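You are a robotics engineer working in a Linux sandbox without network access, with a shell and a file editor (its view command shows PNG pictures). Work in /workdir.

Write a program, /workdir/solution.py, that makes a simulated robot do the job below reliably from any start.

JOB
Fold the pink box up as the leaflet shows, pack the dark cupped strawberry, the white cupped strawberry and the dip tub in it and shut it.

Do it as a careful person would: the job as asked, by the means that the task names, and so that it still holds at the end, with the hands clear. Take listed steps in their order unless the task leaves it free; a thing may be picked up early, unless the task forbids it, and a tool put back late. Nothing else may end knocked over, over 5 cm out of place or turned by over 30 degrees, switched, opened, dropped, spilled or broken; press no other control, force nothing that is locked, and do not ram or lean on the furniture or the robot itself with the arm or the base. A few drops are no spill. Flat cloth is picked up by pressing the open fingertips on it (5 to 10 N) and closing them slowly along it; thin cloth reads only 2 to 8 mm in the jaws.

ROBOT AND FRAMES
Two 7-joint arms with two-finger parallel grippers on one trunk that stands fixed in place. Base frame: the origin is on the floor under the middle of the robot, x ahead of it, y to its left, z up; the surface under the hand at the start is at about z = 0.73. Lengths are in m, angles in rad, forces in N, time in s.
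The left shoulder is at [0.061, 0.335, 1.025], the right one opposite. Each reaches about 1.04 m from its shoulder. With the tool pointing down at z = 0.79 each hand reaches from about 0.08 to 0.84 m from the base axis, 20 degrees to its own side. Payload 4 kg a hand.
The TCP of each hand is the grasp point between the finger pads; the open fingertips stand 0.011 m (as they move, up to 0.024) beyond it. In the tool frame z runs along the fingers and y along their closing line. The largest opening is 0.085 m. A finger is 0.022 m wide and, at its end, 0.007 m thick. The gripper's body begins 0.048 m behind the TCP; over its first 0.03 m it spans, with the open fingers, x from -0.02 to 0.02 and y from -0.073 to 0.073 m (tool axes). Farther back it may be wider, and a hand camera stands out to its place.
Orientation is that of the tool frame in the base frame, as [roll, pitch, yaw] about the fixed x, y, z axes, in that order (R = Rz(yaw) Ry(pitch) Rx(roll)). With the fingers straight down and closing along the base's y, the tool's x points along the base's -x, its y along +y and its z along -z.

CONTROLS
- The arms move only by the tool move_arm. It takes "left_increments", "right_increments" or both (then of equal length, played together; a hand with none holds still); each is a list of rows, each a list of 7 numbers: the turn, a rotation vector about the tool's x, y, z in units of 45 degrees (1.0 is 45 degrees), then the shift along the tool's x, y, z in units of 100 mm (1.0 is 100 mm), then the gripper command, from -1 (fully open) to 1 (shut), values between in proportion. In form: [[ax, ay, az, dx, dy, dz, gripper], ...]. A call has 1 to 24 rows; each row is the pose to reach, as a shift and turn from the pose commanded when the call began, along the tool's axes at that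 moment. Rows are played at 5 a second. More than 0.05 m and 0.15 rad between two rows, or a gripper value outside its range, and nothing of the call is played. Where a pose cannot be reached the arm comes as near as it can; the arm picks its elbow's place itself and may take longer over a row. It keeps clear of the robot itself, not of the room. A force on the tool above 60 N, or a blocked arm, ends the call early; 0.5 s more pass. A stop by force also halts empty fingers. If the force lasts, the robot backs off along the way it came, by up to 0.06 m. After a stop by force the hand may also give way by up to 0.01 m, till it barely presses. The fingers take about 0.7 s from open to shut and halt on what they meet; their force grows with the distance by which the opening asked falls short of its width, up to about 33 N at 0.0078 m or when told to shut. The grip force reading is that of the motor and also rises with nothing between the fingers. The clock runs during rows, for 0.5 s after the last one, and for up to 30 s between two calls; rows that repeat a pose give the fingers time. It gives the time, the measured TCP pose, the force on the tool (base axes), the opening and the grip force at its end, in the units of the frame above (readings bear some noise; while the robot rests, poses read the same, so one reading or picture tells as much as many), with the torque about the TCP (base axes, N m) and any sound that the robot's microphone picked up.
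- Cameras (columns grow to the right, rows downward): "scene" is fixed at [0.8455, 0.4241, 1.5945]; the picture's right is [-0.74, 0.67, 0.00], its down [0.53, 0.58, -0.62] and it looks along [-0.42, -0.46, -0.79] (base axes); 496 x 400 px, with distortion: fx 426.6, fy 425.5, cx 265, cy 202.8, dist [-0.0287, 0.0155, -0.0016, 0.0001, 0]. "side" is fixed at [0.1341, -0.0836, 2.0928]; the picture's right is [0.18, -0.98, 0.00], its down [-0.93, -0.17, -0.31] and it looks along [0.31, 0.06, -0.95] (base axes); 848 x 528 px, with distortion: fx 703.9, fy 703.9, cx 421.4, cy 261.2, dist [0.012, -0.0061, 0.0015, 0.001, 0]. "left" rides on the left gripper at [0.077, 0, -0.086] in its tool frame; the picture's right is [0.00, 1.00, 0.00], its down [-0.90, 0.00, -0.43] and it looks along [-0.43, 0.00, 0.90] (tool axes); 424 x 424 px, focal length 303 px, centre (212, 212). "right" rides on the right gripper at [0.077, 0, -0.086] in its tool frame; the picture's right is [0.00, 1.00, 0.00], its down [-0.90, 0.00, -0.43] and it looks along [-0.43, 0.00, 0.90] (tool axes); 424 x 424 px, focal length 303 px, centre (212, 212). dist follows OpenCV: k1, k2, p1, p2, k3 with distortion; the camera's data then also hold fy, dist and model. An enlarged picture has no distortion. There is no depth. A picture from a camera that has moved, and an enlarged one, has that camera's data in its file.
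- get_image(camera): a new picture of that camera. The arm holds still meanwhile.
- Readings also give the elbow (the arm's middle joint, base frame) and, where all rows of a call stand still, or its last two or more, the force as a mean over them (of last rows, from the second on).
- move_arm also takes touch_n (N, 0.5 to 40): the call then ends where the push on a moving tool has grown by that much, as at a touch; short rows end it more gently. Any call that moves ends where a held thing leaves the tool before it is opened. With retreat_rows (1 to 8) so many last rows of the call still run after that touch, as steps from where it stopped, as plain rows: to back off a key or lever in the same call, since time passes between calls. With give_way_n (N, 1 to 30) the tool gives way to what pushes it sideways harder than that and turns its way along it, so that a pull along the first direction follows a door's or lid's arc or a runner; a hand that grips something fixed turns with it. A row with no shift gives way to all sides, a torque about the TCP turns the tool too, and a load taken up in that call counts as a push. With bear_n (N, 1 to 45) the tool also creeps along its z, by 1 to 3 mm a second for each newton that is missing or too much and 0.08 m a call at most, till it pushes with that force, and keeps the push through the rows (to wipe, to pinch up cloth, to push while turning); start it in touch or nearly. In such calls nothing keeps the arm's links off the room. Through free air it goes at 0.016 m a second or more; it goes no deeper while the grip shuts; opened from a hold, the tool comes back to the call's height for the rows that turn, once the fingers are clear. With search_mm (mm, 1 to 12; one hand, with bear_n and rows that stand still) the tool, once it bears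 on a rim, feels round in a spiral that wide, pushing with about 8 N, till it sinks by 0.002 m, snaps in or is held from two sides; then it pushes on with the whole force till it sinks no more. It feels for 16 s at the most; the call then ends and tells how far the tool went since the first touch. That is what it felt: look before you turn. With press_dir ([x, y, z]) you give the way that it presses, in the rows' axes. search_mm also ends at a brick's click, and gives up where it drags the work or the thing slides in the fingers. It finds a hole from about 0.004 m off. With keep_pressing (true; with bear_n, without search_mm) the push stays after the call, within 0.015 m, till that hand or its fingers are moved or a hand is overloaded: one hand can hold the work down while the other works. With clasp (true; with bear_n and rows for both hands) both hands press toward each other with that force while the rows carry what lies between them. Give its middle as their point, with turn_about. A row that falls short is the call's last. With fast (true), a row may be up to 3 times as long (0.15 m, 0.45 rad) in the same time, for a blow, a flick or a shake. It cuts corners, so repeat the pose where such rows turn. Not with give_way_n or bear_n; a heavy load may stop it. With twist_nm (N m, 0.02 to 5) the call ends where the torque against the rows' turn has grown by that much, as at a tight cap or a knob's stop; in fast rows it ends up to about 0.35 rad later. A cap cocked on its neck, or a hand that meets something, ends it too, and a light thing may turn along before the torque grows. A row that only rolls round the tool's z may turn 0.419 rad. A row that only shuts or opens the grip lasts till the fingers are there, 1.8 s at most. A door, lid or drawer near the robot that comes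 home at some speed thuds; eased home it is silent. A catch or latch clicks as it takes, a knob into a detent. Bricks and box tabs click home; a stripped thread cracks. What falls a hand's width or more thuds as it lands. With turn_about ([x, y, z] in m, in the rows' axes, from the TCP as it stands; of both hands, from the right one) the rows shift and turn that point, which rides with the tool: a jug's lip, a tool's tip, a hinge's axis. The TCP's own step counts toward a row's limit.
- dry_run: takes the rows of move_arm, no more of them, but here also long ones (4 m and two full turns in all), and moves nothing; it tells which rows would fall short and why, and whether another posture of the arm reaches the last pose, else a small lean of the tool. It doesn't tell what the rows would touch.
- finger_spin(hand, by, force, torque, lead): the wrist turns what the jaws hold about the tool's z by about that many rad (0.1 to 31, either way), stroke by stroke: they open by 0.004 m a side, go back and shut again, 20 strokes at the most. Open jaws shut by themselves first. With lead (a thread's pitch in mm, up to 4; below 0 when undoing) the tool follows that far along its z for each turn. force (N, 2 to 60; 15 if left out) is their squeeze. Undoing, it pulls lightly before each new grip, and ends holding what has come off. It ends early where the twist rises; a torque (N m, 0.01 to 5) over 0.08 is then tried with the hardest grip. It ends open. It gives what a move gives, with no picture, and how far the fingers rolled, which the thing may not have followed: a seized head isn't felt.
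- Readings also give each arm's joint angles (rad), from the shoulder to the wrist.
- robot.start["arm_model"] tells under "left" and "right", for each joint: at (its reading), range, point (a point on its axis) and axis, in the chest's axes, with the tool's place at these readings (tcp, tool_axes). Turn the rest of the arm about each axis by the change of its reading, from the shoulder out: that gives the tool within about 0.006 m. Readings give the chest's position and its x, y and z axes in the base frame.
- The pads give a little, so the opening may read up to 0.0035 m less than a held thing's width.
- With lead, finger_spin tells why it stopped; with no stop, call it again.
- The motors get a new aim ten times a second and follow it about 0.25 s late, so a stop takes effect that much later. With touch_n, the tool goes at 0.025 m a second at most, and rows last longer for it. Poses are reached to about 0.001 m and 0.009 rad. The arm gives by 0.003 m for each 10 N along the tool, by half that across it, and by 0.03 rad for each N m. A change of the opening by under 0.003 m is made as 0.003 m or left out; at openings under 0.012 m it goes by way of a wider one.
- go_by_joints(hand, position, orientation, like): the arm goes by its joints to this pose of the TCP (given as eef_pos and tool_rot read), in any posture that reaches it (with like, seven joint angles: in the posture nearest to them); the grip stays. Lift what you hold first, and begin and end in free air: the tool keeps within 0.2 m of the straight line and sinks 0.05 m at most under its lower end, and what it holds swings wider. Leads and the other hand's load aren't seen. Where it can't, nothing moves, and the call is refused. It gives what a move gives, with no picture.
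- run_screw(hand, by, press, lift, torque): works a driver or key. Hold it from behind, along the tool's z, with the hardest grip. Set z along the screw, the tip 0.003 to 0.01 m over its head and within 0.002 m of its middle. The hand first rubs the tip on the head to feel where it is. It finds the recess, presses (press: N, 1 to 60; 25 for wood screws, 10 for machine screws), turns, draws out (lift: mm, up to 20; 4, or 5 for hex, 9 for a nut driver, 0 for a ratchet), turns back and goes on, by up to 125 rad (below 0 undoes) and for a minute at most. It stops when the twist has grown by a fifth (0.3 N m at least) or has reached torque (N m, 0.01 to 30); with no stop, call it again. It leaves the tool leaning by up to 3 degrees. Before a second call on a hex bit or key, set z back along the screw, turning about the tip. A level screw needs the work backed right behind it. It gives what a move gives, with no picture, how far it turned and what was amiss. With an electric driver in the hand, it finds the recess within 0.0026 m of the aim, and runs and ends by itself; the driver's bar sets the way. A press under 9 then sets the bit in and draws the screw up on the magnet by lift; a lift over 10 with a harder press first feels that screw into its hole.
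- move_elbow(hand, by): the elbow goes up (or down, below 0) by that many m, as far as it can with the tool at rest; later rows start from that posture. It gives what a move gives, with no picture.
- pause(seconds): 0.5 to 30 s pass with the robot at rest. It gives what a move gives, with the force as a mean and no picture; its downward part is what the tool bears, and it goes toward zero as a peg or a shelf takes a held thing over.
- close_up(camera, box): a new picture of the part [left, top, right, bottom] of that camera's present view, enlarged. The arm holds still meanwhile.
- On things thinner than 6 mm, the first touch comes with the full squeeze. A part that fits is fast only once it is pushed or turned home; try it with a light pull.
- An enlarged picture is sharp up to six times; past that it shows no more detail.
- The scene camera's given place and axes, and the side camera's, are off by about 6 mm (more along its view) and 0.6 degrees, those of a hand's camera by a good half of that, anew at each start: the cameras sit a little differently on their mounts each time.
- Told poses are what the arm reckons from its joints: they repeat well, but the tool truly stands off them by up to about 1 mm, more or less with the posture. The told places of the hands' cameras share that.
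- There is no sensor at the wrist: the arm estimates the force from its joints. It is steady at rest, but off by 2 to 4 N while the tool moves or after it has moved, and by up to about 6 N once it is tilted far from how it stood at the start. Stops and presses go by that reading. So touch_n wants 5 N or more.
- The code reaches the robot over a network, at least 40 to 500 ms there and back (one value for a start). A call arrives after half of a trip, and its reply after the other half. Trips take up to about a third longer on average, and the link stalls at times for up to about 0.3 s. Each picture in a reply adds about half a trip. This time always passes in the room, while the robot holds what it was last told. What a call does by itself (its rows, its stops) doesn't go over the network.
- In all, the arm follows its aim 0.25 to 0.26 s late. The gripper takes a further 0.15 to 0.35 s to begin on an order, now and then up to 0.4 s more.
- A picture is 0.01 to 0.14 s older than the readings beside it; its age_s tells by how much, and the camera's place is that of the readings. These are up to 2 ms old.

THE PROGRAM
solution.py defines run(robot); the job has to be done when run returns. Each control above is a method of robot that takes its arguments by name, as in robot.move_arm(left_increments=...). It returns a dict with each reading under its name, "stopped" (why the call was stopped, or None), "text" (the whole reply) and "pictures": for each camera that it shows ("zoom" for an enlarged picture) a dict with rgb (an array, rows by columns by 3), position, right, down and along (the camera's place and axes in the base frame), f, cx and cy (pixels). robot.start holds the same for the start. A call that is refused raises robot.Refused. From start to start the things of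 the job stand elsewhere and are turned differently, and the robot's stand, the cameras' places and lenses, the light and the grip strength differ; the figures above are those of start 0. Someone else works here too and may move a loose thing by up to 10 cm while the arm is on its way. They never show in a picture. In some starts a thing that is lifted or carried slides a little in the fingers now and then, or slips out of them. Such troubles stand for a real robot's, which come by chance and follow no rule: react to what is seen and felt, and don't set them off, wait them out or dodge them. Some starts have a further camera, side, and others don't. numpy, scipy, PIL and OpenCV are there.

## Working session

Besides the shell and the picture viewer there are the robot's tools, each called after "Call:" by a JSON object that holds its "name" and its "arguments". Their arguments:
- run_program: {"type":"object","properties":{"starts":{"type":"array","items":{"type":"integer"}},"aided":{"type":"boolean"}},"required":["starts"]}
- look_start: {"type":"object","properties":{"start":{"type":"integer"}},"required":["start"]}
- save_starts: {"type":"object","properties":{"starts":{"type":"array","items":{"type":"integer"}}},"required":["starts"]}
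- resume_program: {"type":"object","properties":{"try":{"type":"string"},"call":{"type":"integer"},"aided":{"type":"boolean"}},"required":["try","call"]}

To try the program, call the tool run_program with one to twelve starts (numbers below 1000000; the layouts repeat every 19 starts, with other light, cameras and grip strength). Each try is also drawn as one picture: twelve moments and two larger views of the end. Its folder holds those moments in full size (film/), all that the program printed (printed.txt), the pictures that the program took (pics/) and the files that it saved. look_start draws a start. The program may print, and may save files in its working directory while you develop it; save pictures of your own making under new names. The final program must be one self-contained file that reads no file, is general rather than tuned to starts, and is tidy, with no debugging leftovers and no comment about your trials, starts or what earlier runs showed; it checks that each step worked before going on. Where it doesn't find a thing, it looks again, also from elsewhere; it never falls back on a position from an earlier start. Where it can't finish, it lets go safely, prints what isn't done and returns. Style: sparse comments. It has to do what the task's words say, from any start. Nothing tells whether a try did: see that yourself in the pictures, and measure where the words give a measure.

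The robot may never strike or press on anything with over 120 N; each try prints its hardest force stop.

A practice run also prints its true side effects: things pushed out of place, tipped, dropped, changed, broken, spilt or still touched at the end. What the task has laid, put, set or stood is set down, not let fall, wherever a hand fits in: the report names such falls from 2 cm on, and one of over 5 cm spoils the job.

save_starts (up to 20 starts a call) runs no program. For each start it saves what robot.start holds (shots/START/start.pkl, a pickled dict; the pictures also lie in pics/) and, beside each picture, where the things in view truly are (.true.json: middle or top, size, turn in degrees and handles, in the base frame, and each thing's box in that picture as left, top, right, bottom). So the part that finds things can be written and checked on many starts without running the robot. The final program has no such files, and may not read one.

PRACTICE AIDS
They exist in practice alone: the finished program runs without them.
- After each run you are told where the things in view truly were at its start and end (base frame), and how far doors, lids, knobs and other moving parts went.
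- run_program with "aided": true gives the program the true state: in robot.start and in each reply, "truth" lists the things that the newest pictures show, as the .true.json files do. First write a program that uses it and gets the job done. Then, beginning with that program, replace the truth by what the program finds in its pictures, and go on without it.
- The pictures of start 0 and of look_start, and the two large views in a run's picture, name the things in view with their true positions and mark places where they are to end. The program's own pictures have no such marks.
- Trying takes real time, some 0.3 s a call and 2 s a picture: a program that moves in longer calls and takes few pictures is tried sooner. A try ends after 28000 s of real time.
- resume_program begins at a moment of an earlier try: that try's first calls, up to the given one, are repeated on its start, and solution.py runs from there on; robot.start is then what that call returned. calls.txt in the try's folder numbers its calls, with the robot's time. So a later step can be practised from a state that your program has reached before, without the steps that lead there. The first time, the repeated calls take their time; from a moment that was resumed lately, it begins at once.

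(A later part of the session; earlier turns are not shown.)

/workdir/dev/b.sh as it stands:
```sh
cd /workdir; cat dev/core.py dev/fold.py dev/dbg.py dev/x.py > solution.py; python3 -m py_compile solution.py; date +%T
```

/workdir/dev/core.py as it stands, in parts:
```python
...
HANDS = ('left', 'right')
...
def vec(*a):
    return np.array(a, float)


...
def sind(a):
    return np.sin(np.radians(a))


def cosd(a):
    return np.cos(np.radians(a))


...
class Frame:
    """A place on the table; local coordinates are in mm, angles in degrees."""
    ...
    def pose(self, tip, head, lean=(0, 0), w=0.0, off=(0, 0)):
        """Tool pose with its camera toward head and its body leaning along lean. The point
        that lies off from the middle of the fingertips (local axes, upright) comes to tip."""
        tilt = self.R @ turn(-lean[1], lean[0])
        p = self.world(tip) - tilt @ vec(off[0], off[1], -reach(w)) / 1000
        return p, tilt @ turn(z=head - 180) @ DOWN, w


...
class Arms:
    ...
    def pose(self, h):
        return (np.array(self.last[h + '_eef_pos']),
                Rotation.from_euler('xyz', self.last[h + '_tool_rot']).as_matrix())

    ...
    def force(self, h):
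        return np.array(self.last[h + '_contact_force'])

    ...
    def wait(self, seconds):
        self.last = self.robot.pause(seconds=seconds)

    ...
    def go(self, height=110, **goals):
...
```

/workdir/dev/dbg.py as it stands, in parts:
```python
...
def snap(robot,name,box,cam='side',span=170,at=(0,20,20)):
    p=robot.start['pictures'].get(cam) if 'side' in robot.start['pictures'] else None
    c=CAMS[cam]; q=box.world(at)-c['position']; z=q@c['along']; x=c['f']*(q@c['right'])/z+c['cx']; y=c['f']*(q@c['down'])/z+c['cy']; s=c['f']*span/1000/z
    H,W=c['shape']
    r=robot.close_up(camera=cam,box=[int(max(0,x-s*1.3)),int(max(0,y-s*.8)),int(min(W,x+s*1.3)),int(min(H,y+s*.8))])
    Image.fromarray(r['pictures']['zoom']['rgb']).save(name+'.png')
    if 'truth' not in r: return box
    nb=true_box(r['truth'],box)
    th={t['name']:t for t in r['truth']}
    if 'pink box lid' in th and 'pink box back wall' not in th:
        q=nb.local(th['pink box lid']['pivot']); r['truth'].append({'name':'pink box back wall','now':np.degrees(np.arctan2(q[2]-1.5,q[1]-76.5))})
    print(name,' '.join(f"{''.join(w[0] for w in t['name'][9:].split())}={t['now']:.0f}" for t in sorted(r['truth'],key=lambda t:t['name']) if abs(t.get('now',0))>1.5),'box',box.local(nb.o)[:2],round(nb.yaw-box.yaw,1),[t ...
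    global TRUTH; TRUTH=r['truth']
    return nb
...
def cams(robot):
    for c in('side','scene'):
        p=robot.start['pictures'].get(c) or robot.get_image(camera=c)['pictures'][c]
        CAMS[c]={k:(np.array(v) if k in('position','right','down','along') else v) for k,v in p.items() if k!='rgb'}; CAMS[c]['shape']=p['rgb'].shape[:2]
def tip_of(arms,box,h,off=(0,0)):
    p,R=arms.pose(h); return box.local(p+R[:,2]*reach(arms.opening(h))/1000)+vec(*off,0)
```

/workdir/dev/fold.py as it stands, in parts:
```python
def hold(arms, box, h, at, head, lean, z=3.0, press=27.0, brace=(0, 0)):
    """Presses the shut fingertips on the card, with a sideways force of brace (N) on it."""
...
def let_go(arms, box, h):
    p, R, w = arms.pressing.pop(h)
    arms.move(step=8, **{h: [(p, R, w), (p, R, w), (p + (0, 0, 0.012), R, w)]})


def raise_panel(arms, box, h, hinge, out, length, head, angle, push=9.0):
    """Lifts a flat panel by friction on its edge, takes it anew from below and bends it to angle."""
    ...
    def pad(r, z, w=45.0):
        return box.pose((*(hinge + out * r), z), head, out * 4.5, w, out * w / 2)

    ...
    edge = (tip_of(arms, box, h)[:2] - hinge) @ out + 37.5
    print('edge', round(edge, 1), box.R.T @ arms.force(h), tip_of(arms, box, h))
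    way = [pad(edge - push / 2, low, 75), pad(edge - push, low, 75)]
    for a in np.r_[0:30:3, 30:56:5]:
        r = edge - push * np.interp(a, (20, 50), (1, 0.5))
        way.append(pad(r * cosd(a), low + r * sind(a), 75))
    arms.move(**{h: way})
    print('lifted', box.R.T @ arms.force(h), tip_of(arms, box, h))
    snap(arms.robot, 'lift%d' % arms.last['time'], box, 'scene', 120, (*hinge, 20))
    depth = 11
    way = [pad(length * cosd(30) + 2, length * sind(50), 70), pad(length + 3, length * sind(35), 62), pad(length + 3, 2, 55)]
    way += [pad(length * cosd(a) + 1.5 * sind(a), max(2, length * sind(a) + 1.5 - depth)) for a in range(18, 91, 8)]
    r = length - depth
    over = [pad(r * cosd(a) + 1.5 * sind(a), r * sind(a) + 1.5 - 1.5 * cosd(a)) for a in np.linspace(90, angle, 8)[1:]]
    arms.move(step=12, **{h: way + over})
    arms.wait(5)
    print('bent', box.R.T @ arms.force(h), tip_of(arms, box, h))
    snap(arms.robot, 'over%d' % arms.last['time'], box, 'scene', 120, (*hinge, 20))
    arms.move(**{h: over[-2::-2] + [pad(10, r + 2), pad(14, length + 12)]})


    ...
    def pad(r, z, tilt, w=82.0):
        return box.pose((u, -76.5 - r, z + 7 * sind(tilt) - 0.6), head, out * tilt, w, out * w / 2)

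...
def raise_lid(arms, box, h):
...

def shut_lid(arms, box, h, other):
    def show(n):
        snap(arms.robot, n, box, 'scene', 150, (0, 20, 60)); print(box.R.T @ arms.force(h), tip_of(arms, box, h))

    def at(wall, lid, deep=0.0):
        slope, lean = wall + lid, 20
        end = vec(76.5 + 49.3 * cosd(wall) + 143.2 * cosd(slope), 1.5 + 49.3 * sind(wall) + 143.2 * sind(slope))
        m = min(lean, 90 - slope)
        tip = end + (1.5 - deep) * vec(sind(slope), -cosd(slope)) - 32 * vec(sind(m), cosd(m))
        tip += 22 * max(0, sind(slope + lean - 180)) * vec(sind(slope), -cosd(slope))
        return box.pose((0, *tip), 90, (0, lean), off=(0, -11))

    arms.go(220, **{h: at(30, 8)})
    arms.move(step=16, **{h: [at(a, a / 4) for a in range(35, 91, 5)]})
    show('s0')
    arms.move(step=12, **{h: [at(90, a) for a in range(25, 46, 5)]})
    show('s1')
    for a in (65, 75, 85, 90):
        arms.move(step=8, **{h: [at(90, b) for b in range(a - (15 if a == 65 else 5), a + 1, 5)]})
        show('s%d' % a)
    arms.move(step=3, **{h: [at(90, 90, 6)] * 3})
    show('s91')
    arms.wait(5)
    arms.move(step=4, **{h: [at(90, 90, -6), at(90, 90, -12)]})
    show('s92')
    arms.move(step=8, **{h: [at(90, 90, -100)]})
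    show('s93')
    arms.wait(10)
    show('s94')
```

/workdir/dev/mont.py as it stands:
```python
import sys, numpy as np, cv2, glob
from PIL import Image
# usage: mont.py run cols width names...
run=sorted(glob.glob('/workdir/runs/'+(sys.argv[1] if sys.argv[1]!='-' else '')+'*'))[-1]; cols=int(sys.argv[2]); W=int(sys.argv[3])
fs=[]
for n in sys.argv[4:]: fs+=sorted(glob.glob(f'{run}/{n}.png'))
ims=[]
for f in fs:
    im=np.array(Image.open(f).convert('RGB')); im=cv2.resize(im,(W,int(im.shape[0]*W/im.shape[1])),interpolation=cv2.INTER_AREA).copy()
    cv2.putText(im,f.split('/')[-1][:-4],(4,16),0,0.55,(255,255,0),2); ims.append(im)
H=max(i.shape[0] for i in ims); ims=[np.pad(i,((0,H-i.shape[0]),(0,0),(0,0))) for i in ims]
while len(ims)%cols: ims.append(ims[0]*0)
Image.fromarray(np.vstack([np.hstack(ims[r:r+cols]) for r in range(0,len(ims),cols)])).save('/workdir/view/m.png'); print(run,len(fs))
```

```bash
cd /workdir
python3 - <<'E'
s=open('dev/fold.py').read()
s=s.replace("""    over = [pad(r * cosd(a) + 1.5 * sind(a), r * sind(a) + 1.5 - 1.5 * cosd(a)) for a in np.linspace(90, angle, 8)[1:]]
    arms.move(step=12, **{h: way + over})
    arms.wait(5)
""","""    over = [pad(r * cosd(a) + 1.5 * sind(a), r * sind(a) + 1.5 - 1.5 * cosd(a)) for a in np.linspace(90, angle, int(angle - 70) // 11)[1:]]
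    arms.move(step=12, **{h: way + over})
    arms.wait(5 if angle > 120 else 0.5)
""")
a=s.index('def shut_lid')
s=s[:a]+'''def on_lid(wall, lid, s, d=0.0):
    """(v, z) of the point s along the lid from its crease and d below its middle plane."""
    slope = wall + lid
    return vec(76.5 + 49.3 * cosd(wall) + s * cosd(slope) - d * sind(slope), 1.5 + 49.3 * sind(wall) + s * sind(slope) + d * cosd(slope))


def tuck_wings(arms, box):
    def at(wall, lid, u):
        v, z = on_lid(wall, lid, 102, 24)
        return {'left': box.pose((u, v, z), 360, (12, 15), off=(-11, 0)),
                'right': box.pose((-u, v, z), 360, (-12, -8), off=(11, 0))}

    def move(poses, **args):
        return arms.move(**{h: [p[h] for p in poses] for h in HANDS}, **args)

    def show(n):
        snap(arms.robot, n, box, 'scene', 170, (0, 40, 70)); print([(box.R.T @ arms.force(h), tip_of(arms, box, h)) for h in HANDS])

    arms.go(250, **at(45, 16, 130)); show('t0')
    move([at(45, 16, 100)] , step=6); show('t1')
    move([at(45, 16, 82)] * 2, step=5); show('t2')
    move([at(a, 16 + (a - 45) / 4, 82) for a in range(50, 91, 5)], step=12); show('t3')
    move([at(90, a, 82) for a in range(30, 46, 5)], step=10); show('t4')
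    move([at(90, a, 82) for a in range(50, 66, 5)], step=10); show('t5')
    move([at(90, 65, 110)], step=6); show('t6')
    arms.wait(5); show('t7')


def shut_lid(arms, box):
    def show(n):
        snap(arms.robot, n, box, 'scene', 150, (0, 20, 60)); print([(box.R.T @ arms.force(h), tip_of(arms, box, h)) for h in HANDS])

    def top(lid, deep=0.0):
        return box.pose((0, *on_lid(90, lid, 105, deep - 1.5 - 22 * max(0, sind(lid - 70)))), 90, (0, 20), off=(0, -11))

    def front(v, z=58):
        return box.pose((0, v, z), 270, (0, -25), off=(0, 11))

    arms.go(190, left=top(55), right=front(-100)); show('s0')
    arms.move(step=5, left=[top(a) for a in (60, 64, 68, 68)]); show('s1')
    arms.move(step=5, right=[front(-75), front(-61), front(-61)]); show('s2')
    arms.move(step=5, left=[top(a) for a in (72, 75, 78, 78)]); show('s3')
    arms.move(step=8, right=[front(-100)]); show('s4')
    arms.move(step=5, left=[top(a) for a in (82, 86, 90, 90)]); show('s5')
    arms.move(step=3, left=[top(90, 5)] * 3); show('s6')
    arms.move(step=4, left=[top(90, -6), top(90, -12)]); show('s7')
    arms.move(step=15, left=[top(90, -100)]); show('s8')
    arms.wait(20); show('s9')


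def pack(arms, box, item, head, u, z, width):
    h = 'right'

    def at(frame, p, head, w):
        return (*frame.pose(p, head, w=44)[:2], w)

    arms.go(120, right=at(item, (0, 0, 60), head, 58))
    arms.move(step=10, right=[at(item, (0, 0, z), head, 58)] * 2)
    arms.move(right=[at(item, (0, 0, z), head, width - 4)])
    arms.go(125, right=at(box, (u, 2, z + 12), 360, width - 4))
    arms.move(step=4, right=[at(box, (u, 2, z - 1), 360, width - 4)] * 2)
    arms.move(right=[at(box, (u, 2, z - 1), 360, 56)])
    arms.move(step=15, right=[at(box, (u, 2, 90), 360, 56)])
'''
s=s.replace("    snap(arms.robot, 'lift%d' % arms.last['time'], box, 'scene', 120, (*hinge, 20))\n","")
s=s.replace("    snap(arms.robot, 'over%d' % arms.last['time'], box, 'scene', 120, (*hinge, 20))\n","")
for n in '0123': s=s.replace("    show('l%s')\n"%n,"")
open('dev/fold.py','w').write(s)
s=open('dev/dbg.py').read()
s=s.replace("if abs(t.get('now',0))>1.5)","if abs(t.get('now',0))>1.5 and t['name'][9:] not in HIDE)")
s+="HIDE=()\n"
open('dev/dbg.py','w').write(s)
E
cat > dev/x.py <<'E'
HIDE=('front wall','inner wall','wall top','left front ear','right front ear','left side','right side')
def run(robot):
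    cams(robot)
    arms=Arms(robot); box=snap(robot,'c',Frame(0.489,0.043,11.4),'scene')
    def S(n): return snap(robot,n,box,'scene',170,(0,150,20))
    arms.go(left=box.pose((0,330,150),90))
    hold(arms,box,'right',(15,160),270,(0,-22),press=38); box=S('h1')
    raise_panel(arms,box,'left',(-87,225),(-1,0),41.5,90,102,10); box=S('w1')
    raise_panel(arms,box,'left',(87,225),(1,0),41.5,90,102,13); box=S('w2')
    arms.go(left=box.pose((45,330,120),360))
    let_go(arms,box,'right')
    hold(arms,box,'right',(-25,190),270,(-10,-22),press=38); box=S('h2')
    raise_panel(arms,box,'left',(40,269),(0,1),40,360,158,12); box=S('fl')
    let_go(arms,box,'right')
    hold(arms,box,'right',(0,-35),270,(0,-25)); box=S('h3')
    raise_lid(arms,box,'left')
    let_go(arms,box,'right'); box=S('h4')
    pack(arms,box,Frame(0.613,-0.218,55),270,54,10,41.6)
    pack(arms,box,Frame(0.573,-0.275,55),270,-54,10,41.6)
    pack(arms,box,Frame(0.533,-0.333,55),270,0,14,48)
    arms.go(right=box.pose((-100,-100,200),360)); box=S('packed')
    tuck_wings(arms,box); box=S('tucked')
    shut_lid(arms,box)
E
sh dev/b.sh
```

```text
01:47:19
```

Call:
{"name": "resume_program", "arguments": {"try": "036_start0", "call": 132, "aided": true}}

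```text
start 0: the program ran to its end; ended at 466 s after 123 calls; force stops 0; side effects: none; picture: runs/046_start0/film.png
truly, at the start (base frame, m): pink box middle [0.491, 0.044, 0.731], turned 12.0 degrees; dark cupped strawberry middle [0.613, -0.218, 0.752], turned 55.0 degrees; pink box inside top [0.491, 0.045, 0.733], turned 12.0 degrees; white cupped strawberry middle [0.573, -0.275, 0.752], turned 55.0 degrees; dip tub middle [0.533, -0.333, 0.749], turned -35.0 degrees; pink box back wall middle [0.47, 0.143, 0.731], turned to -0.0 degrees (shut 90.0, open 0.0); pink box left back ear middle [0.357, 0.118, 0.731], turned to 0.0 degrees (shut 90.0, open 0.0); pink box left side middle [0.377, 0.02, 0.731], turned to -0.0 degrees (shut 90.0, open 0.0); pink box lid middle [0.45, 0.237, 0.731], turned to 0.0 degrees (shut 90.0, open 0.0); pink box right back ear middle [0.584, 0.166, 0.731], turned to 0.0 degrees (shut 90.0, open 0.0); pink box left lid wing middle [0.346, 0.218, 0.731], turned to 0.0 degrees (shut 90.0, open 0.0); pink box right side middle [0.605, 0.068, 0.731], turned to 0.0 degrees (shut 90.0, open 0.0); pink box front wall middle [0.512, -0.055, 0.731], turned to -0.0 degrees (shut 90.0, open 0.0); order tray middle [0.573, -0.276, 0.735], turned -35.0 degrees; pink box left front ear middle [0.399, -0.08, 0.731], turned to -0.0 degrees (shut 90.0, open 0.0); pink box right lid wing middle [0.553, 0.262, 0.731], turned to 0.0 degrees (shut 90.0, open 0.0)
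truly, at the end (base frame, m): pink box middle [0.487, 0.047, 0.731], turned 10.0 degrees; dark cupped strawberry middle [0.537, 0.059, 0.751], turned 100.0 degrees; pink box inside top [0.486, 0.049, 0.733], turned 10.0 degrees; white cupped strawberry middle [0.431, 0.04, 0.751], turned 100.0 degrees; dip tub middle [0.486, 0.049, 0.748], turned 10.0 degrees; pink box wall top middle [0.5, -0.025, 0.781], turned to 89.9 degrees (shut 90.0, open 0.0); pink box front wall middle [0.5, -0.028, 0.756], turned to 89.4 degrees (shut 90.0, open 0.0); pink box inner wall middle [0.499, -0.021, 0.756], turned to 89.2 degrees (shut 90.0, open 0.0); pink box right side middle [0.576, 0.064, 0.756], turned to 91.3 degrees (shut 90.0, open 0.0); pink box left side middle [0.396, 0.031, 0.756], turned to 89.6 degrees (shut 90.0, open 0.0); pink box lid middle [0.459, 0.198, 0.823], turned to 17.6 degrees (shut 90.0, open 0.0); pink box left back ear middle [0.41, 0.109, 0.756], turned to 88.9 degrees (shut 90.0, open 0.0); pink box right back ear middle [0.536, 0.131, 0.755], turned to 89.9 degrees (shut 90.0, open 0.0); pink box lid flap middle [0.456, 0.219, 0.895], turned to 88.1 degrees (shut 90.0, open 0.0); pink box back wall middle [0.47, 0.141, 0.747], turned to 39.8 degrees (shut 90.0, open 0.0); pink box left lid wing middle [0.366, 0.169, 0.834], turned to 57.0 degrees (shut 90.0, open 0.0)
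truly, parts that move: pink box back wall turns from 90 (shut) to 0 (open) degrees: -0 at the start, -0.2 to 90.5 on the way, 39.8 at the end; pink box left back ear turns from 90 (shut) to 0 (open) degrees: 0 at the start, 0 to 89.3 on the way, 88.9 at the end; pink box left side turns from 90 (shut) to 0 (open) degrees: -0 at the start, -0 to 89.7 on the way, 89.6 at the end; pink box lid turns from 90 (shut) to 0 (open) degrees: 0 at the start, -1.2 to 46.6 on the way, 17.6 at the end; pink box right back ear turns from 90 (shut) to 0 (open) degrees: 0 at the start, 0 to 90 on the way, 89.9 at the end; pink box left lid wing turns from 90 (shut) to 0 (open) degrees: 0 at the start, 0 to 99.7 on the way, 57 at the end; pink box right side turns from 90 (shut) to 0 (open) degrees: 0 at the start, 0 to 91.5 on the way, 91.3 at the end; pink box front wall turns from 90 (shut) to 0 (open) degrees: -0 at the start, -0 to 89.4 on the way, 89.4 at the end
]), array([-93.3, -12.7, 104.1]))]
t5 bw=83 lbe=89 llw=86 l=47 lf=88 rbe=90 rlw=88 box [0.3 5.8] -0.9 [0]
[(array([ 1.8, -0.5,  2.1]), array([ 94.4, -26.2,  71.2])), (array([-4.2,  1.4,  2. ]), array([-93.2, -26.6,  71. ]))]
t6 bw=40 lbe=89 llw=57 l=18 rbe=90 rlw=55 box [0. 6.] -0.8 [0]
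[(array([-1.5, -2.3, -0.1]), array([120.5, -26.6,  69.7])), (array([ 1.2,  1.7, -1.5]), array([-120.3,  -26.5,   70.3]))]
t7 bw=40 lbe=89 llw=57 rbe=90 rlw=55 box [0. 6.] -0.8 [0]
[(array([-1.3, -2.1, -0.2]), array([120.9, -26.5,  70.1])), (array([ 1.2,  1.8, -1.3]), array([-120.4,  -26.3,   70.1]))]
tucked bw=40 lbe=89 llw=57 rbe=90 rlw=55 box [0. 6.] -0.8 [0]
s0 bw=40 lbe=89 llw=57 l=18 rbe=90 rlw=55 box [0. 0.] 0.0 [0]
[(array([-1.2, -0.4,  0. ]), array([  0.1,   1.5, 108.4])), (array([ 0.3,  1.5, -0.8]), array([  -0.3, -110.5,   52.6]))]
s1 bw=40 lbe=89 llw=57 l=18 rbe=90 rlw=55 box [0. 0.] 0.0 [0]
[(array([ 0.1, -0.8,  1. ]), array([ -0.2, -10. ,  87.6])), (array([ 0.2,  1.6, -0.8]), array([  -0.2, -110.4,   53. ]))]
s2 bw=40 lbe=89 llw=57 l=18 rbe=90 rlw=55 box [0.  0.2] 0.2 [0]
[(array([ 0. , -0.9,  1. ]), array([ -0. , -10. ,  87.9])), (array([ 0.3,  1.9, -1.2]), array([ -0.1, -71.2,  53.7]))]
s3 bw=40 lbe=89 llw=57 l=18 rbe=90 rlw=55 box [0.  0.2] 0.2 [0]
[(array([-1.3, -0.9,  0.4]), array([ -0.2, -15.2,  72.7])), (array([ 0. ,  1.9, -0.9]), array([ -0.4, -71.2,  53.7]))]
s4 bw=40 lbe=89 llw=57 l=18 rbe=90 rlw=55 box [0.  0.2] 0.2 [0]
[(array([-1.3, -0.9,  0.3]), array([ -0. , -15.3,  73. ])), (array([ 0.5,  2.3, -0.4]), array([   0.5, -110. ,   53.3]))]
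s5 bw=40 lbe=89 llw=57 l=18 rbe=90 rlw=55 box [0.  0.2] 0.2 [0]
[(array([-1. , -0.2, -1. ]), array([  0. , -18.1,  55.6])), (array([ 0.7,  2.3, -0.4]), array([   0.4, -109.8,   53. ]))]
s6 bw=40 lbe=89 llw=57 l=18 rbe=90 rlw=55 box [0.  0.2] 0.2 [0]
[(array([-0.3,  0.1, -0.9]), array([  0.2, -18.2,  50.5])), (array([ 0.8,  2.4, -0.6]), array([   0.4, -109.8,   53. ]))]
s7 bw=40 lbe=89 llw=57 l=18 rbe=90 rlw=55 box [0.  0.2] 0.2 [0]
[(array([ 1. , -0.5, -1.1]), array([  0.7, -18.5,  68.3])), (array([ 0.6,  2.3, -0.7]), array([   0.4, -109.8,   53. ]))]
s8 bw=40 lbe=89 llw=57 l=18 lf=88 rbe=90 box [0.  0.2] 0.2 [0]
[(array([-0.6,  0.5, -2.2]), array([ -0.4, -18.3, 155.8])), (array([ 0.8,  2.6, -0.7]), array([   0.4, -109.8,   53. ]))]
s9 bw=40 lbe=89 llw=57 l=18 lf=88 rbe=90 box [0.  0.2] 0.2 [0]
[(array([-0.5,  0.5, -2.1]), array([ -0.2, -18.4, 155.5])), (array([ 1. ,  2.5, -0.6]), array([   0.4, -109.8,   53. ]))]
```

```bash
cd /workdir && head -42 runs/046_start0/printed.txt | cut -c1-200; python3 dev/mont.py - 3 400 t0 t1 t2 t3 t4 t5
```

```text
c lbe=89 box [-0.  -0.1] -0.0 [0]
trim right [-2.  -0.2  0.9]
hold [-1.5 -1.9 44.1] [ 15.5 160.1   5.8]
h1 lbe=89 rbe=90 box [ 0. -0.] 0.0 [0]
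edge 40.5 [-7.4 -1.4  0.9] [-90.  225.2   1.1]
lifted [-9.1  0.1  1.5] [-75.1 226.9  30.7]
bent [-4.4 -0.6  1.8] [-61.4 225.2  33.9]
w1 lbe=89 llw=48 rbe=90 box [-0.9  0.6] -0.9 [0]
edge 39.8 [ 3.  -0.9 -0.5] [ 89.3 224.6   3. ]
lifted [ 7.4 -1.3  0.4] [ 74.8 224.9  32.4]
bent [ 5.2  0.7 10.7] [ 66.7 224.8  40.8]
w2 lbe=89 llw=48 rbe=90 rlw=44 box [0.2 0. ] 0.3 [0]
hold [-3.2  0.5 44.4] [-25.3 190.3   5.7]
h2 lbe=89 llw=48 rbe=90 rlw=44 box [-0.4 -0.6] 0.2 [0]
edge 39.2 [0.6 4.9 3.9] [ 41.2 270.7   3.3]
lifted [ 0.2 11.1  3.5] [ 41.5 257.5  31.2]
bent [-0.2 -0.8  2.4] [ 41.  219.4  18.1]
fl lbe=89 llw=48 lf=88 rbe=90 rlw=44 box [-0.1 -0.4] -0.1 [0]
hold [-3.8  0.  43.6] [  1.3 -34.2   6.3]
h3 lbe=89 lf=88 rbe=90 rlw=44 box [-0.2 -0.2] -0.1 [0]
l4 bw=45 lbe=89 l=16 lf=88 rbe=90 rlw=44 box [ 0.4 -0. ] 0.2 [0]
[-0.4 -1.4  0.2] [  0.  250.2 199.9]
h4 bw=45 lbe=89 l=16 lf=88 rbe=90 rlw=44 box [-0.1 -0.7] 0.2 [0]
trim right [ 1.8  0.  -1.7]
trim right [-1.3  0.1  2. ]
trim right [ 1.6 -0.1 -1.5]
trim right [-1.9  0.7  1.1]
packed bw=45 lbe=89 llw=48 l=16 lf=88 rbe=90 rlw=44 box [-0.1 -0.1] -0.1 [0]
t0 bw=45 lbe=89 llw=48 l=16 lf=88 rbe=90 rlw=44 box [0.2 0.1] 0.2 [0]
[(array([-0.1, -0.7, -0.2]), array([140.7, 139. , 134.8])), (array([ 0.9,  1.1, -0.5]), array([-141.2,  139.1,  135.1]))]
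t1 bw=40 lbe=89 llw=74 l=16 lf=88 rbe=90 rlw=70 box [-0.5 -0.2] 0.5 [0]
[(array([ 2.6, -0.2, -1.9]), array([111.3, 139.7, 135.3])), (array([-2.5,  0.2, -0.7]), array([-112.1,  138.6,  135.6]))]
t2 bw=39 lbe=89 llw=99 l=16 lf=88 rbe=90 rlw=93 box [-0.7 -1.2] 0.5 [0]
[(array([ 4.2, -0.6,  0.4]), array([ 95. , 139.2, 135.3])), (array([-2.7,  1.3, -0.7]), array([-95. , 139.9, 135.3]))]
t3 bw=81 lbe=89 llw=100 l=29 lf=88 rbe=90 rlw=96 box [-1.1 -2.2] -0.2 [0]
[(array([2.4, 0.5, 1.1]), array([ 93.7,   7.9, 128.9])), (array([-1.7,  0.8,  0. ]), array([-93.1,   7.1, 128.4]))]
t4 bw=86 lbe=89 llw=88 l=30 lf=88 rbe=90 rlw=90 box [-1.  -1.9] 0.2 [0]
[(array([ 3.2,  0. , -1.3]), array([ 93. , -13.1, 104. ])), (array([-1.3,  1. , -0.1]), array([-93.3, -12.7, 104.1]))]
t5 bw=83 lbe=89 llw=86 l=47 lf=88 rbe=90 rlw=88 box [0.3 5.8] -0.9 [0]
[(array([ 1.8, -0.5,  2.1]), array([ 94.4, -26.2,  71.2])), (array([-4.2,  1.4,  2. ]), array([-93.2, -26.6,  71. ]))]
t6 bw=40 lbe=89 llw=57 l=18 rbe=90 rlw=55 box [0. 6.] -0.8 [0]
[(array([-1.5, -2.3, -0.1]), array([120.5, -26.6,  69.7])), (array([ 1.2,  1.7, -1.5]), array([-120.3,  -26.5,   70.3]))]
/workdir/runs/046_start0 6
```

View /workdir/view/m.png

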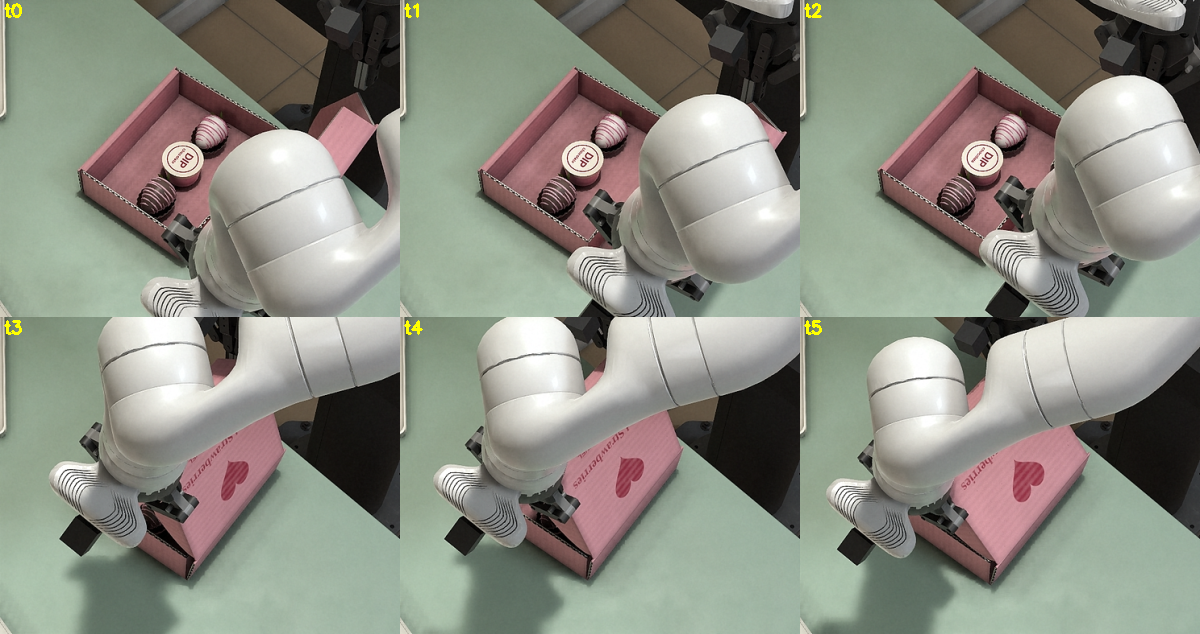

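```bash
cd /workdir
grep -c . runs/046_start0/calls.txt; grep -n "" runs/046_start0/calls.txt | sed -n '212,222p'
python3 - <<'E'
s=open('dev/fold.py').read()
a=s.index('def tuck_wings'); b=s.index('def pack')
s=s[:a]+'''def shut_lid(arms, box):
    def show(n):
        snap(arms.robot, n, box, 'scene', 150, (0, 20, 60)); print('    ', *[x for h in HANDS for x in (box.R.T @ arms.force(h), tip_of(arms, box, h))])

    def push(wall, lid, w, s=95.0, deep=0.0):
        slope = wall + lid
        lean = np.interp(slope, (60, 110), (35, 5))
        m = min(lean, 90 - slope)
        tip = on_lid(wall, lid, 143.2, deep - 1.5) - (143.2 - s) * vec(sind(m), cosd(m))
        edge = -vec(cosd(55), sind(55)) * 11 - vec(sind(55), -cosd(55)) * w / 2
        return box.pose((46, *tip), 55, (0, lean), w, edge)

    def guide(lid, u):
        return box.pose((-u, *on_lid(90, lid, 102, 22)), 360, (-15, -8), off=(11, 0))

    def front(v, z=58):
        return box.pose((-40, v, z), 270, (0, -30), off=(0, 11))

    arms.go(240, left=push(32, 14, 85, 118), right=guide(24, 135)); show('t0')
    arms.move(step=14, left=[push(a, 14 + (a - 40) / 5, 85, np.interp(a, (70, 90), (118, 95))) for a in range(35, 91, 5)]); show('t1')
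    steps = np.linspace(0, 1, 9)[1:]
    arms.move(left=[push(90, 24, 85 - 41 * t) for t in steps] + [push(90, 24, 44)], right=[guide(24, 125 - 44 * t) for t in steps]); show('t2')
    for n, angles in (('t3', (28, 32, 36, 40)), ('t4', (44, 48, 52)), ('t5', (56, 60, 64))):
        arms.move(left=[push(90, a, 44) for a in angles], right=[guide(a, 81) for a in angles]); show(n)
    arms.move(step=6, left=[push(90, 64, w) for w in (52, 60, 68, 76)], right=[guide(64, 108)]); show('t6')
    arms.go(110, right=front(-100)); show('s0')
    arms.move(step=5, left=[push(90, a, 76) for a in (68, 68)]); show('s1')
    arms.move(step=5, right=[front(-75), front(-61), front(-61)]); show('s2')
    arms.move(step=5, left=[push(90, a, 76) for a in (72, 75, 78, 78)]); show('s3')
    arms.move(step=8, right=[front(-100)]); show('s4')
    arms.move(step=5, left=[push(90, a, 76) for a in (82, 86, 90, 90)]); show('s5')
    arms.move(step=3, left=[push(90, 90, 76, deep=5)] * 3); show('s6')
    arms.move(step=4, left=[push(90, 90, 76, deep=-12)]); show('s7')
    arms.move(step=15, left=[push(90, 90, 76, deep=-100)]); show('s8')
    arms.wait(20); show('s9')


'''+s[b:]
open('dev/fold.py','w').write(s)
E
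cat > dev/x.py <<'E'
HIDE=('front wall','inner wall','wall top','left front ear','right front ear','left side','right side','left back ear','right back ear')
def run(robot):
    cams(robot)
    arms=Arms(robot); box=snap(robot,'c',Frame(0.488,0.042,11),'scene')
    shut_lid(arms,box)
E
sh dev/b.sh
```

```text
255
212:212 392.9 s move_arm
213:213 394.0 s pause
214:214 395.6 s move_arm
215:215 396.7 s move_arm
216:216 398.5 s move_arm
217:217 400.4 s move_arm
218:218 400.5 s close_up
219:219 405.2 s move_arm
220:220 405.2 s close_up
221:221 407.0 s move_arm
222:222 407.1 s close_up
01:54:32
```

Call:
{"name": "resume_program", "arguments": {"try": "046_start0", "call": 218, "aided": true}}

```text
start 0: the program ran to its end; ended at 459 s after 38 calls; force stops 2, the hardest at 76 N; side effects: berry box lid is still touched; berry box flap is still touched; picture: runs/047_start0/film.png
truly, at the start (base frame, m): pink box middle [0.491, 0.044, 0.731], turned 12.0 degrees; dark cupped strawberry middle [0.613, -0.218, 0.752], turned 55.0 degrees; pink box inside top [0.491, 0.045, 0.733], turned 12.0 degrees; white cupped strawberry middle [0.573, -0.275, 0.752], turned 55.0 degrees; dip tub middle [0.533, -0.333, 0.749], turned -35.0 degrees; pink box back wall middle [0.47, 0.143, 0.731], turned to -0.0 degrees (shut 90.0, open 0.0); pink box left back ear middle [0.357, 0.118, 0.731], turned to 0.0 degrees (shut 90.0, open 0.0); pink box left side middle [0.377, 0.02, 0.731], turned to -0.0 degrees (shut 90.0, open 0.0); pink box lid middle [0.45, 0.237, 0.731], turned to 0.0 degrees (shut 90.0, open 0.0); pink box right back ear middle [0.584, 0.166, 0.731], turned to 0.0 degrees (shut 90.0, open 0.0); pink box left lid wing middle [0.346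, 0.218, 0.731], turned to 0.0 degrees (shut 90.0, open 0.0); pink box right side middle [0.605, 0.068, 0.731], turned to 0.0 degrees (shut 90.0, open 0.0); pink box front wall middle [0.512, -0.055, 0.731], turned to -0.0 degrees (shut 90.0, open 0.0); order tray middle [0.573, -0.276, 0.735], turned -35.0 degrees; pink box left front ear middle [0.399, -0.08, 0.731], turned to -0.0 degrees (shut 90.0, open 0.0); pink box right lid wing middle [0.553, 0.262, 0.731], turned to 0.0 degrees (shut 90.0, open 0.0)
truly, at the end (base frame, m): pink box middle [0.542, -0.051, 0.734], turned 66.0 degrees; dark cupped strawberry middle [0.555, 0.006, 0.756], turned 154.0 degrees; white cupped strawberry middle [0.506, -0.092, 0.752], turned 153.0 degrees; dip tub middle [0.532, -0.042, 0.751], turned 61.0 degrees; pink box right lid wing middle [0.572, 0.045, 0.824], turned to 33.0 degrees (shut 90.0, open 0.0); pink box left lid wing middle [0.488, -0.142, 0.818], turned to 35.2 degrees (shut 90.0, open 0.0); pink box lid middle [0.522, -0.045, 0.828], turned to 51.9 degrees (shut 90.0, open 0.0); pink box right side middle [0.579, 0.032, 0.761], turned to 89.2 degrees (shut 90.0, open 0.0); pink box left back ear middle [0.448, -0.081, 0.757], turned to 89.6 degrees (shut 90.0, open 0.0); pink box left side middle [0.504, -0.136, 0.756], turned to 89.1 degrees (shut 90.0, open 0.0); pink box back wall middle [0.471, -0.021, 0.759], turned to 89.7 degrees (shut 90.0, open 0.0); pink box lid flap middle [0.585, -0.075, 0.857], turned to 85.1 degrees (shut 90.0, open 0.0); pink box right back ear middle [0.501, 0.037, 0.761], turned to 90.0 degrees (shut 90.0, open 0.0); pink box right front ear middle [0.634, -0.025, 0.761], turned to 89.6 degrees (shut 90.0, open 0.0); pink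 box wall top middle [0.608, -0.083, 0.783], turned to 88.9 degrees (shut 90.0, open 0.0); pink box inner wall middle [0.605, -0.081, 0.759], turned to 90.2 degrees (shut 90.0, open 0.0)
truly, parts that move: pink box back wall turns from 90 (shut) to 0 (open) degrees: -0 at the start, -0.2 to 91 on the way, 89.7 at the end; pink box left back ear turns from 90 (shut) to 0 (open) degrees: 0 at the start, 0 to 101.1 on the way, 89.6 at the end; pink box left side turns from 90 (shut) to 0 (open) degrees: -0 at the start, -0 to 89.7 on the way, 89.1 at the end; pink box lid turns from 90 (shut) to 0 (open) degrees: 0 at the start, -1.2 to 65.5 on the way, 51.9 at the end; pink box right back ear turns from 90 (shut) to 0 (open) degrees: 0 at the start, 0 to 101.1 on the way, 90 at the end; pink box left lid wing turns from 90 (shut) to 0 (open) degrees: 0 at the start, 0 to 93.4 on the way, 35.2 at the end; pink box right side turns from 90 (shut) to 0 (open) degrees: 0 at the start, 0 to 91.5 on the way, 89.2 at the end; pink box front wall turns from 90 (shut) to 0 (open) degrees: -0 at the start, -0 to 89.4 on the way, 89.4 at the end
6  132.2]
t3 bw=90 llw=48 l=19 lf=88 rlw=76 box [ 15.7 -52.7] 36.5 [0]
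     [ 4.2  8.5 20.2] [ 71.9  17.4 140.8] [ 0.2  0.3 -1.1] [-92.   -5.9 111.3]
t4 bw=84 llw=48 l=37 lf=88 rlw=73 box [  9.6 -59.8] 35.8 [0]
     [ 4.9  4.4 25. ] [ 73.4   1.3 131.6] [-1.   1.6 -0.8] [-92.1 -16.9  93.5]
t5 bw=81 llw=48 l=51 lf=88 rlw=64 box [  6.1 -64.7] 35.9 [0]
     [ 0.5  8.1 32.6] [ 75.3 -11.1 120.3] [-0.2  0.6 -0.3] [-92.7 -25.2  72.4]
t6 bw=90 llw=45 l=50 lf=88 rlw=42 box [  5.4 -65.9] 35.8 [0]
     [-1.7 -0.8  2.5] [ 82.9 -21.1  96.8] [ 0.6  0.8 -0.3] [-119.7  -25.    73. ]
trim right [ 1.5  0.1 28.5]
s0 bw=91 llw=24 l=62 lf=88 rlw=23 box [ 27.8 -78.6] 56.6 [5]
     [  5.2   1.3 -10. ] [ 82.1 -15.7  89.6] [-10.9  -2.7  54.3] [ -38.  -109.7   80.8]
s1 bw=91 llw=24 l=62 lf=88 rlw=23 box [ 28.7 -80.2] 55.9 [3]
     [ 7.8  4.1 -0.8] [ 84.7 -15.6  85.4] [-9.2 -1.7 51.9] [ -36.9 -108.9   79.9]
   >> 427.2 stopped in row 3 (right hand): the force on the tool passed its limit at 68 N (the readings are from after the stop); the commanded pose is now the measured one
s2 bw=91 llw=29 l=58 lf=87 rlw=29 box [ 29.6 -87.2] 55.5 [0]
     [ 2.2 -0.3 -1.1] [ 85.4 -15.4  83.1] [-4.3  0.3  5.5] [ -36.1 -109.3   82. ]
s3 bw=90 llw=29 l=59 lf=85 rlw=29 box [ 29.2 -93.1] 53.2 [0]
     [4.2 4.6 5.7] [ 88.8 -25.5  79.6] [-3.8  1.3  3.6] [ -36.8 -109.    80.9]
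s4 bw=90 llw=24 l=62 lf=85 rlw=23 box [ 28.6 -91.3] 53.9 [0]
     [12.1 -0.5  0.5] [ 87.8 -23.6  75.1] [-7.9 -2.  53.1] [ -35.4 -108.9   77.3]
s5 bw=91 llw=19 l=66 lf=85 rlw=19 box [ 30.1 -97.4] 51.3 [0]
     [ 2.1 19.3 43.2] [ 92.8 -33.2  68.7] [-7.2 -7.2 47. ] [ -34.3 -112.2   74.5]
   >> 434.7 stopped in row 3 (left hand): the force on the tool passed its limit at 76 N (the readings are from after the stop); the commanded pose is now the measured one
s6 bw=91 llw=21 l=65 lf=85 rlw=20 box [  30.6 -100.1] 52.9 [0]
     [-1.7  2.3 10.7] [ 93.5 -32.9  71.2] [-1.9  2.9  4.8] [ -33.6 -111.6   75.3]
s7 bw=90 llw=25 l=62 lf=85 rlw=25 box [  31.2 -100. ] 53.7 [0]
     [ 9.6  0.6 18.3] [ 90.9 -30.7  76.2] [-1.8  2.8  8. ] [ -33.7 -111.6   77. ]
   >> 438.1 stopped in row 4 (left hand): the held thing left the tool; the commanded pose is now the measured one
s8 bw=90 llw=35 l=52 lf=85 rlw=33 box [ 35.2 -99. ] 55.2 [2]
     [ 0.7  0.1 -1.7] [ 83.1 -28.3 100.1] [-2.3  1.6  3.8] [ -34.8 -111.9   84.9]
s9 bw=90 llw=35 l=52 lf=85 rlw=33 box [  35.5 -101.2] 54.9 [2]
     [ 0.4  0.2 -1.9] [ 82.9 -28.6 100.2] [-2.8  0.4  4.1] [ -34.9 -112.4   84.9]
```

```bash
cd /workdir && head -8 runs/047_start0/printed.txt | cut -c1-200; python3 dev/mont.py - 3 400 t0 t1 t2
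```

```text
c bw=45 llw=48 l=16 lf=88 rlw=44 box [-0.4 -0.6] -0.1 [0]
t0 bw=45 llw=48 l=16 lf=88 rlw=44 box [0. 0.] 0.0 [0]
     [-0.8  0.2 -0.3] [ 87.2 191.6 119.1] [ 0.9  1.4 -1. ] [-146.3   14.9  132. ]
t1 bw=88 llw=48 l=26 lf=88 rlw=44 box [ 0.3 -0.2] -0.3 [0]
     [-1.2  0.   0.7] [ 87.   23.9 140.9] [ 1.4  0.9 -0.7] [-146.4   14.9  132.1]
t2 bw=88 llw=48 l=21 lf=88 rlw=56 box [  4.  -15.1] 19.7 [1]
     [13.5  6.1 -0.9] [ 78.9  43.  143.2] [-16.   -5.3   6.6] [-100.8   11.6  132.2]
t3 bw=90 llw=48 l=19 lf=88 rlw=76 box [ 15.7 -52.7] 36.5 [0]
/workdir/runs/047_start0 3
```

View /workdir/view/m.png

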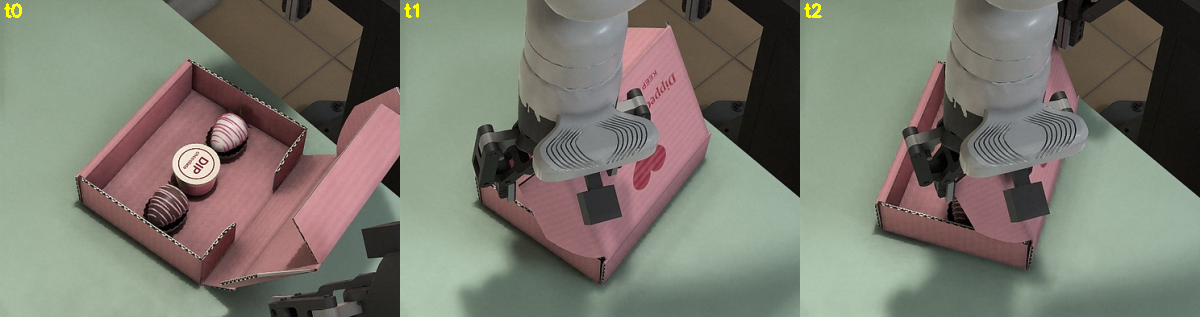

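```bash
cd /workdir
python3 - <<'E'
s=open('dev/fold.py').read()
a=s.index('def shut_lid'); b=s.index('def pack')
s=s[:a]+'''def tuck_wings(arms, box):
    def at(wall, lid, u, w, d=24.0):
        v, z = on_lid(wall, lid, 102, d)
        poses = {}
        for h, su, lean in (('left', 1, 8), ('right', -1, -8)):
            corner = vec(su * sind(20), -cosd(20)) * w / 2 - vec(su * cosd(20), sind(20)) * 11
            poses[h] = box.pose((su * u, v, z), 360 + su * 20, (su * 14, lean), w, corner)
        return poses

    def move(poses, **args):
        return arms.move(**{h: [p[h] for p in poses] for h in HANDS}, **args)

    def show(n):
        snap(arms.robot, n, box, 'scene', 170, (0, 40, 70)); print('    ', *[x for h in HANDS for x in (box.R.T @ arms.force(h), tip_of(arms, box, h))])

    arms.go(250, **at(45, 16, 128, 80, 18)); show('t0')
    move([at(45, 16, 81, 80, 18)] * 2, step=5); show('t2')
    move([at(a, 16 + (a - 45) / 6, 81, np.interp(a, (45, 60, 80), (70, 46, 29))) for a in range(50, 91, 5)], step=12); show('t3')
    move([at(90, a, 81, 29, 22) for a in range(26, 39, 4)], step=10); show('t4')
    move([at(90, a, 81, 29, 20) for a in range(42, 51, 4)], step=10); show('t5')
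    move([at(90, a, 81 + (a - 50) / 3, 29, 20 - (a - 50) / 2) for a in range(54, 67, 4)], step=10); show('t6')
    move([at(90, 66, 91, 29, 12)] * 2, step=6); show('t7')
    move([at(90, 56, 100, 40, 12), at(90, 56, 130, 40, 12)], step=6); show('t8')
    arms.wait(5); show('t9')


def shut_lid(arms, box):
    def show(n):
        snap(arms.robot, n, box, 'scene', 150, (0, 20, 60)); print('    ', *[x for h in HANDS for x in (box.R.T @ arms.force(h), tip_of(arms, box, h))])

    def top(lid, deep=0.0):
        return box.pose((0, *on_lid(90, lid, 105, deep - 1.5 - 22 * max(0, sind(lid - 70)))), 90, (0, 20), off=(0, -11))

    def front(v, z=58):
        return box.pose((0, v, z), 270, (0, -30), off=(0, 11))

    arms.go(190, left=top(50), right=front(-105)); show('s0')
    arms.move(step=5, left=[top(a) for a in (55, 60, 64, 68, 68)]); show('s1')
    arms.move(step=5, right=[front(-75), front(-61), front(-61)]); show('s2')
    arms.move(step=5, left=[top(a) for a in (72, 75, 78, 78)]); show('s3')
    arms.move(step=8, right=[front(-100)]); show('s4')
    arms.move(step=5, left=[top(a) for a in (82, 86, 90, 90)]); show('s5')
    arms.move(step=3, left=[top(90, 5)] * 3); show('s6')
    arms.move(step=4, left=[top(90, -6), top(90, -12)]); show('s7')
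    arms.move(step=15, left=[top(90, -100)]); show('s8')
    arms.wait(20); show('s9')


'''+s[b:]
open('dev/fold.py','w').write(s)
E
cat > dev/x.py <<'E'
HIDE=('front wall','inner wall','wall top','left front ear','right front ear','left side','right side','left back ear','right back ear')
def run(robot):
    cams(robot)
    arms=Arms(robot); box=snap(robot,'c',Frame(0.488,0.042,11),'scene')
    tuck_wings(arms,box)
E
sh dev/b.sh
```

```text
02:01:48
```

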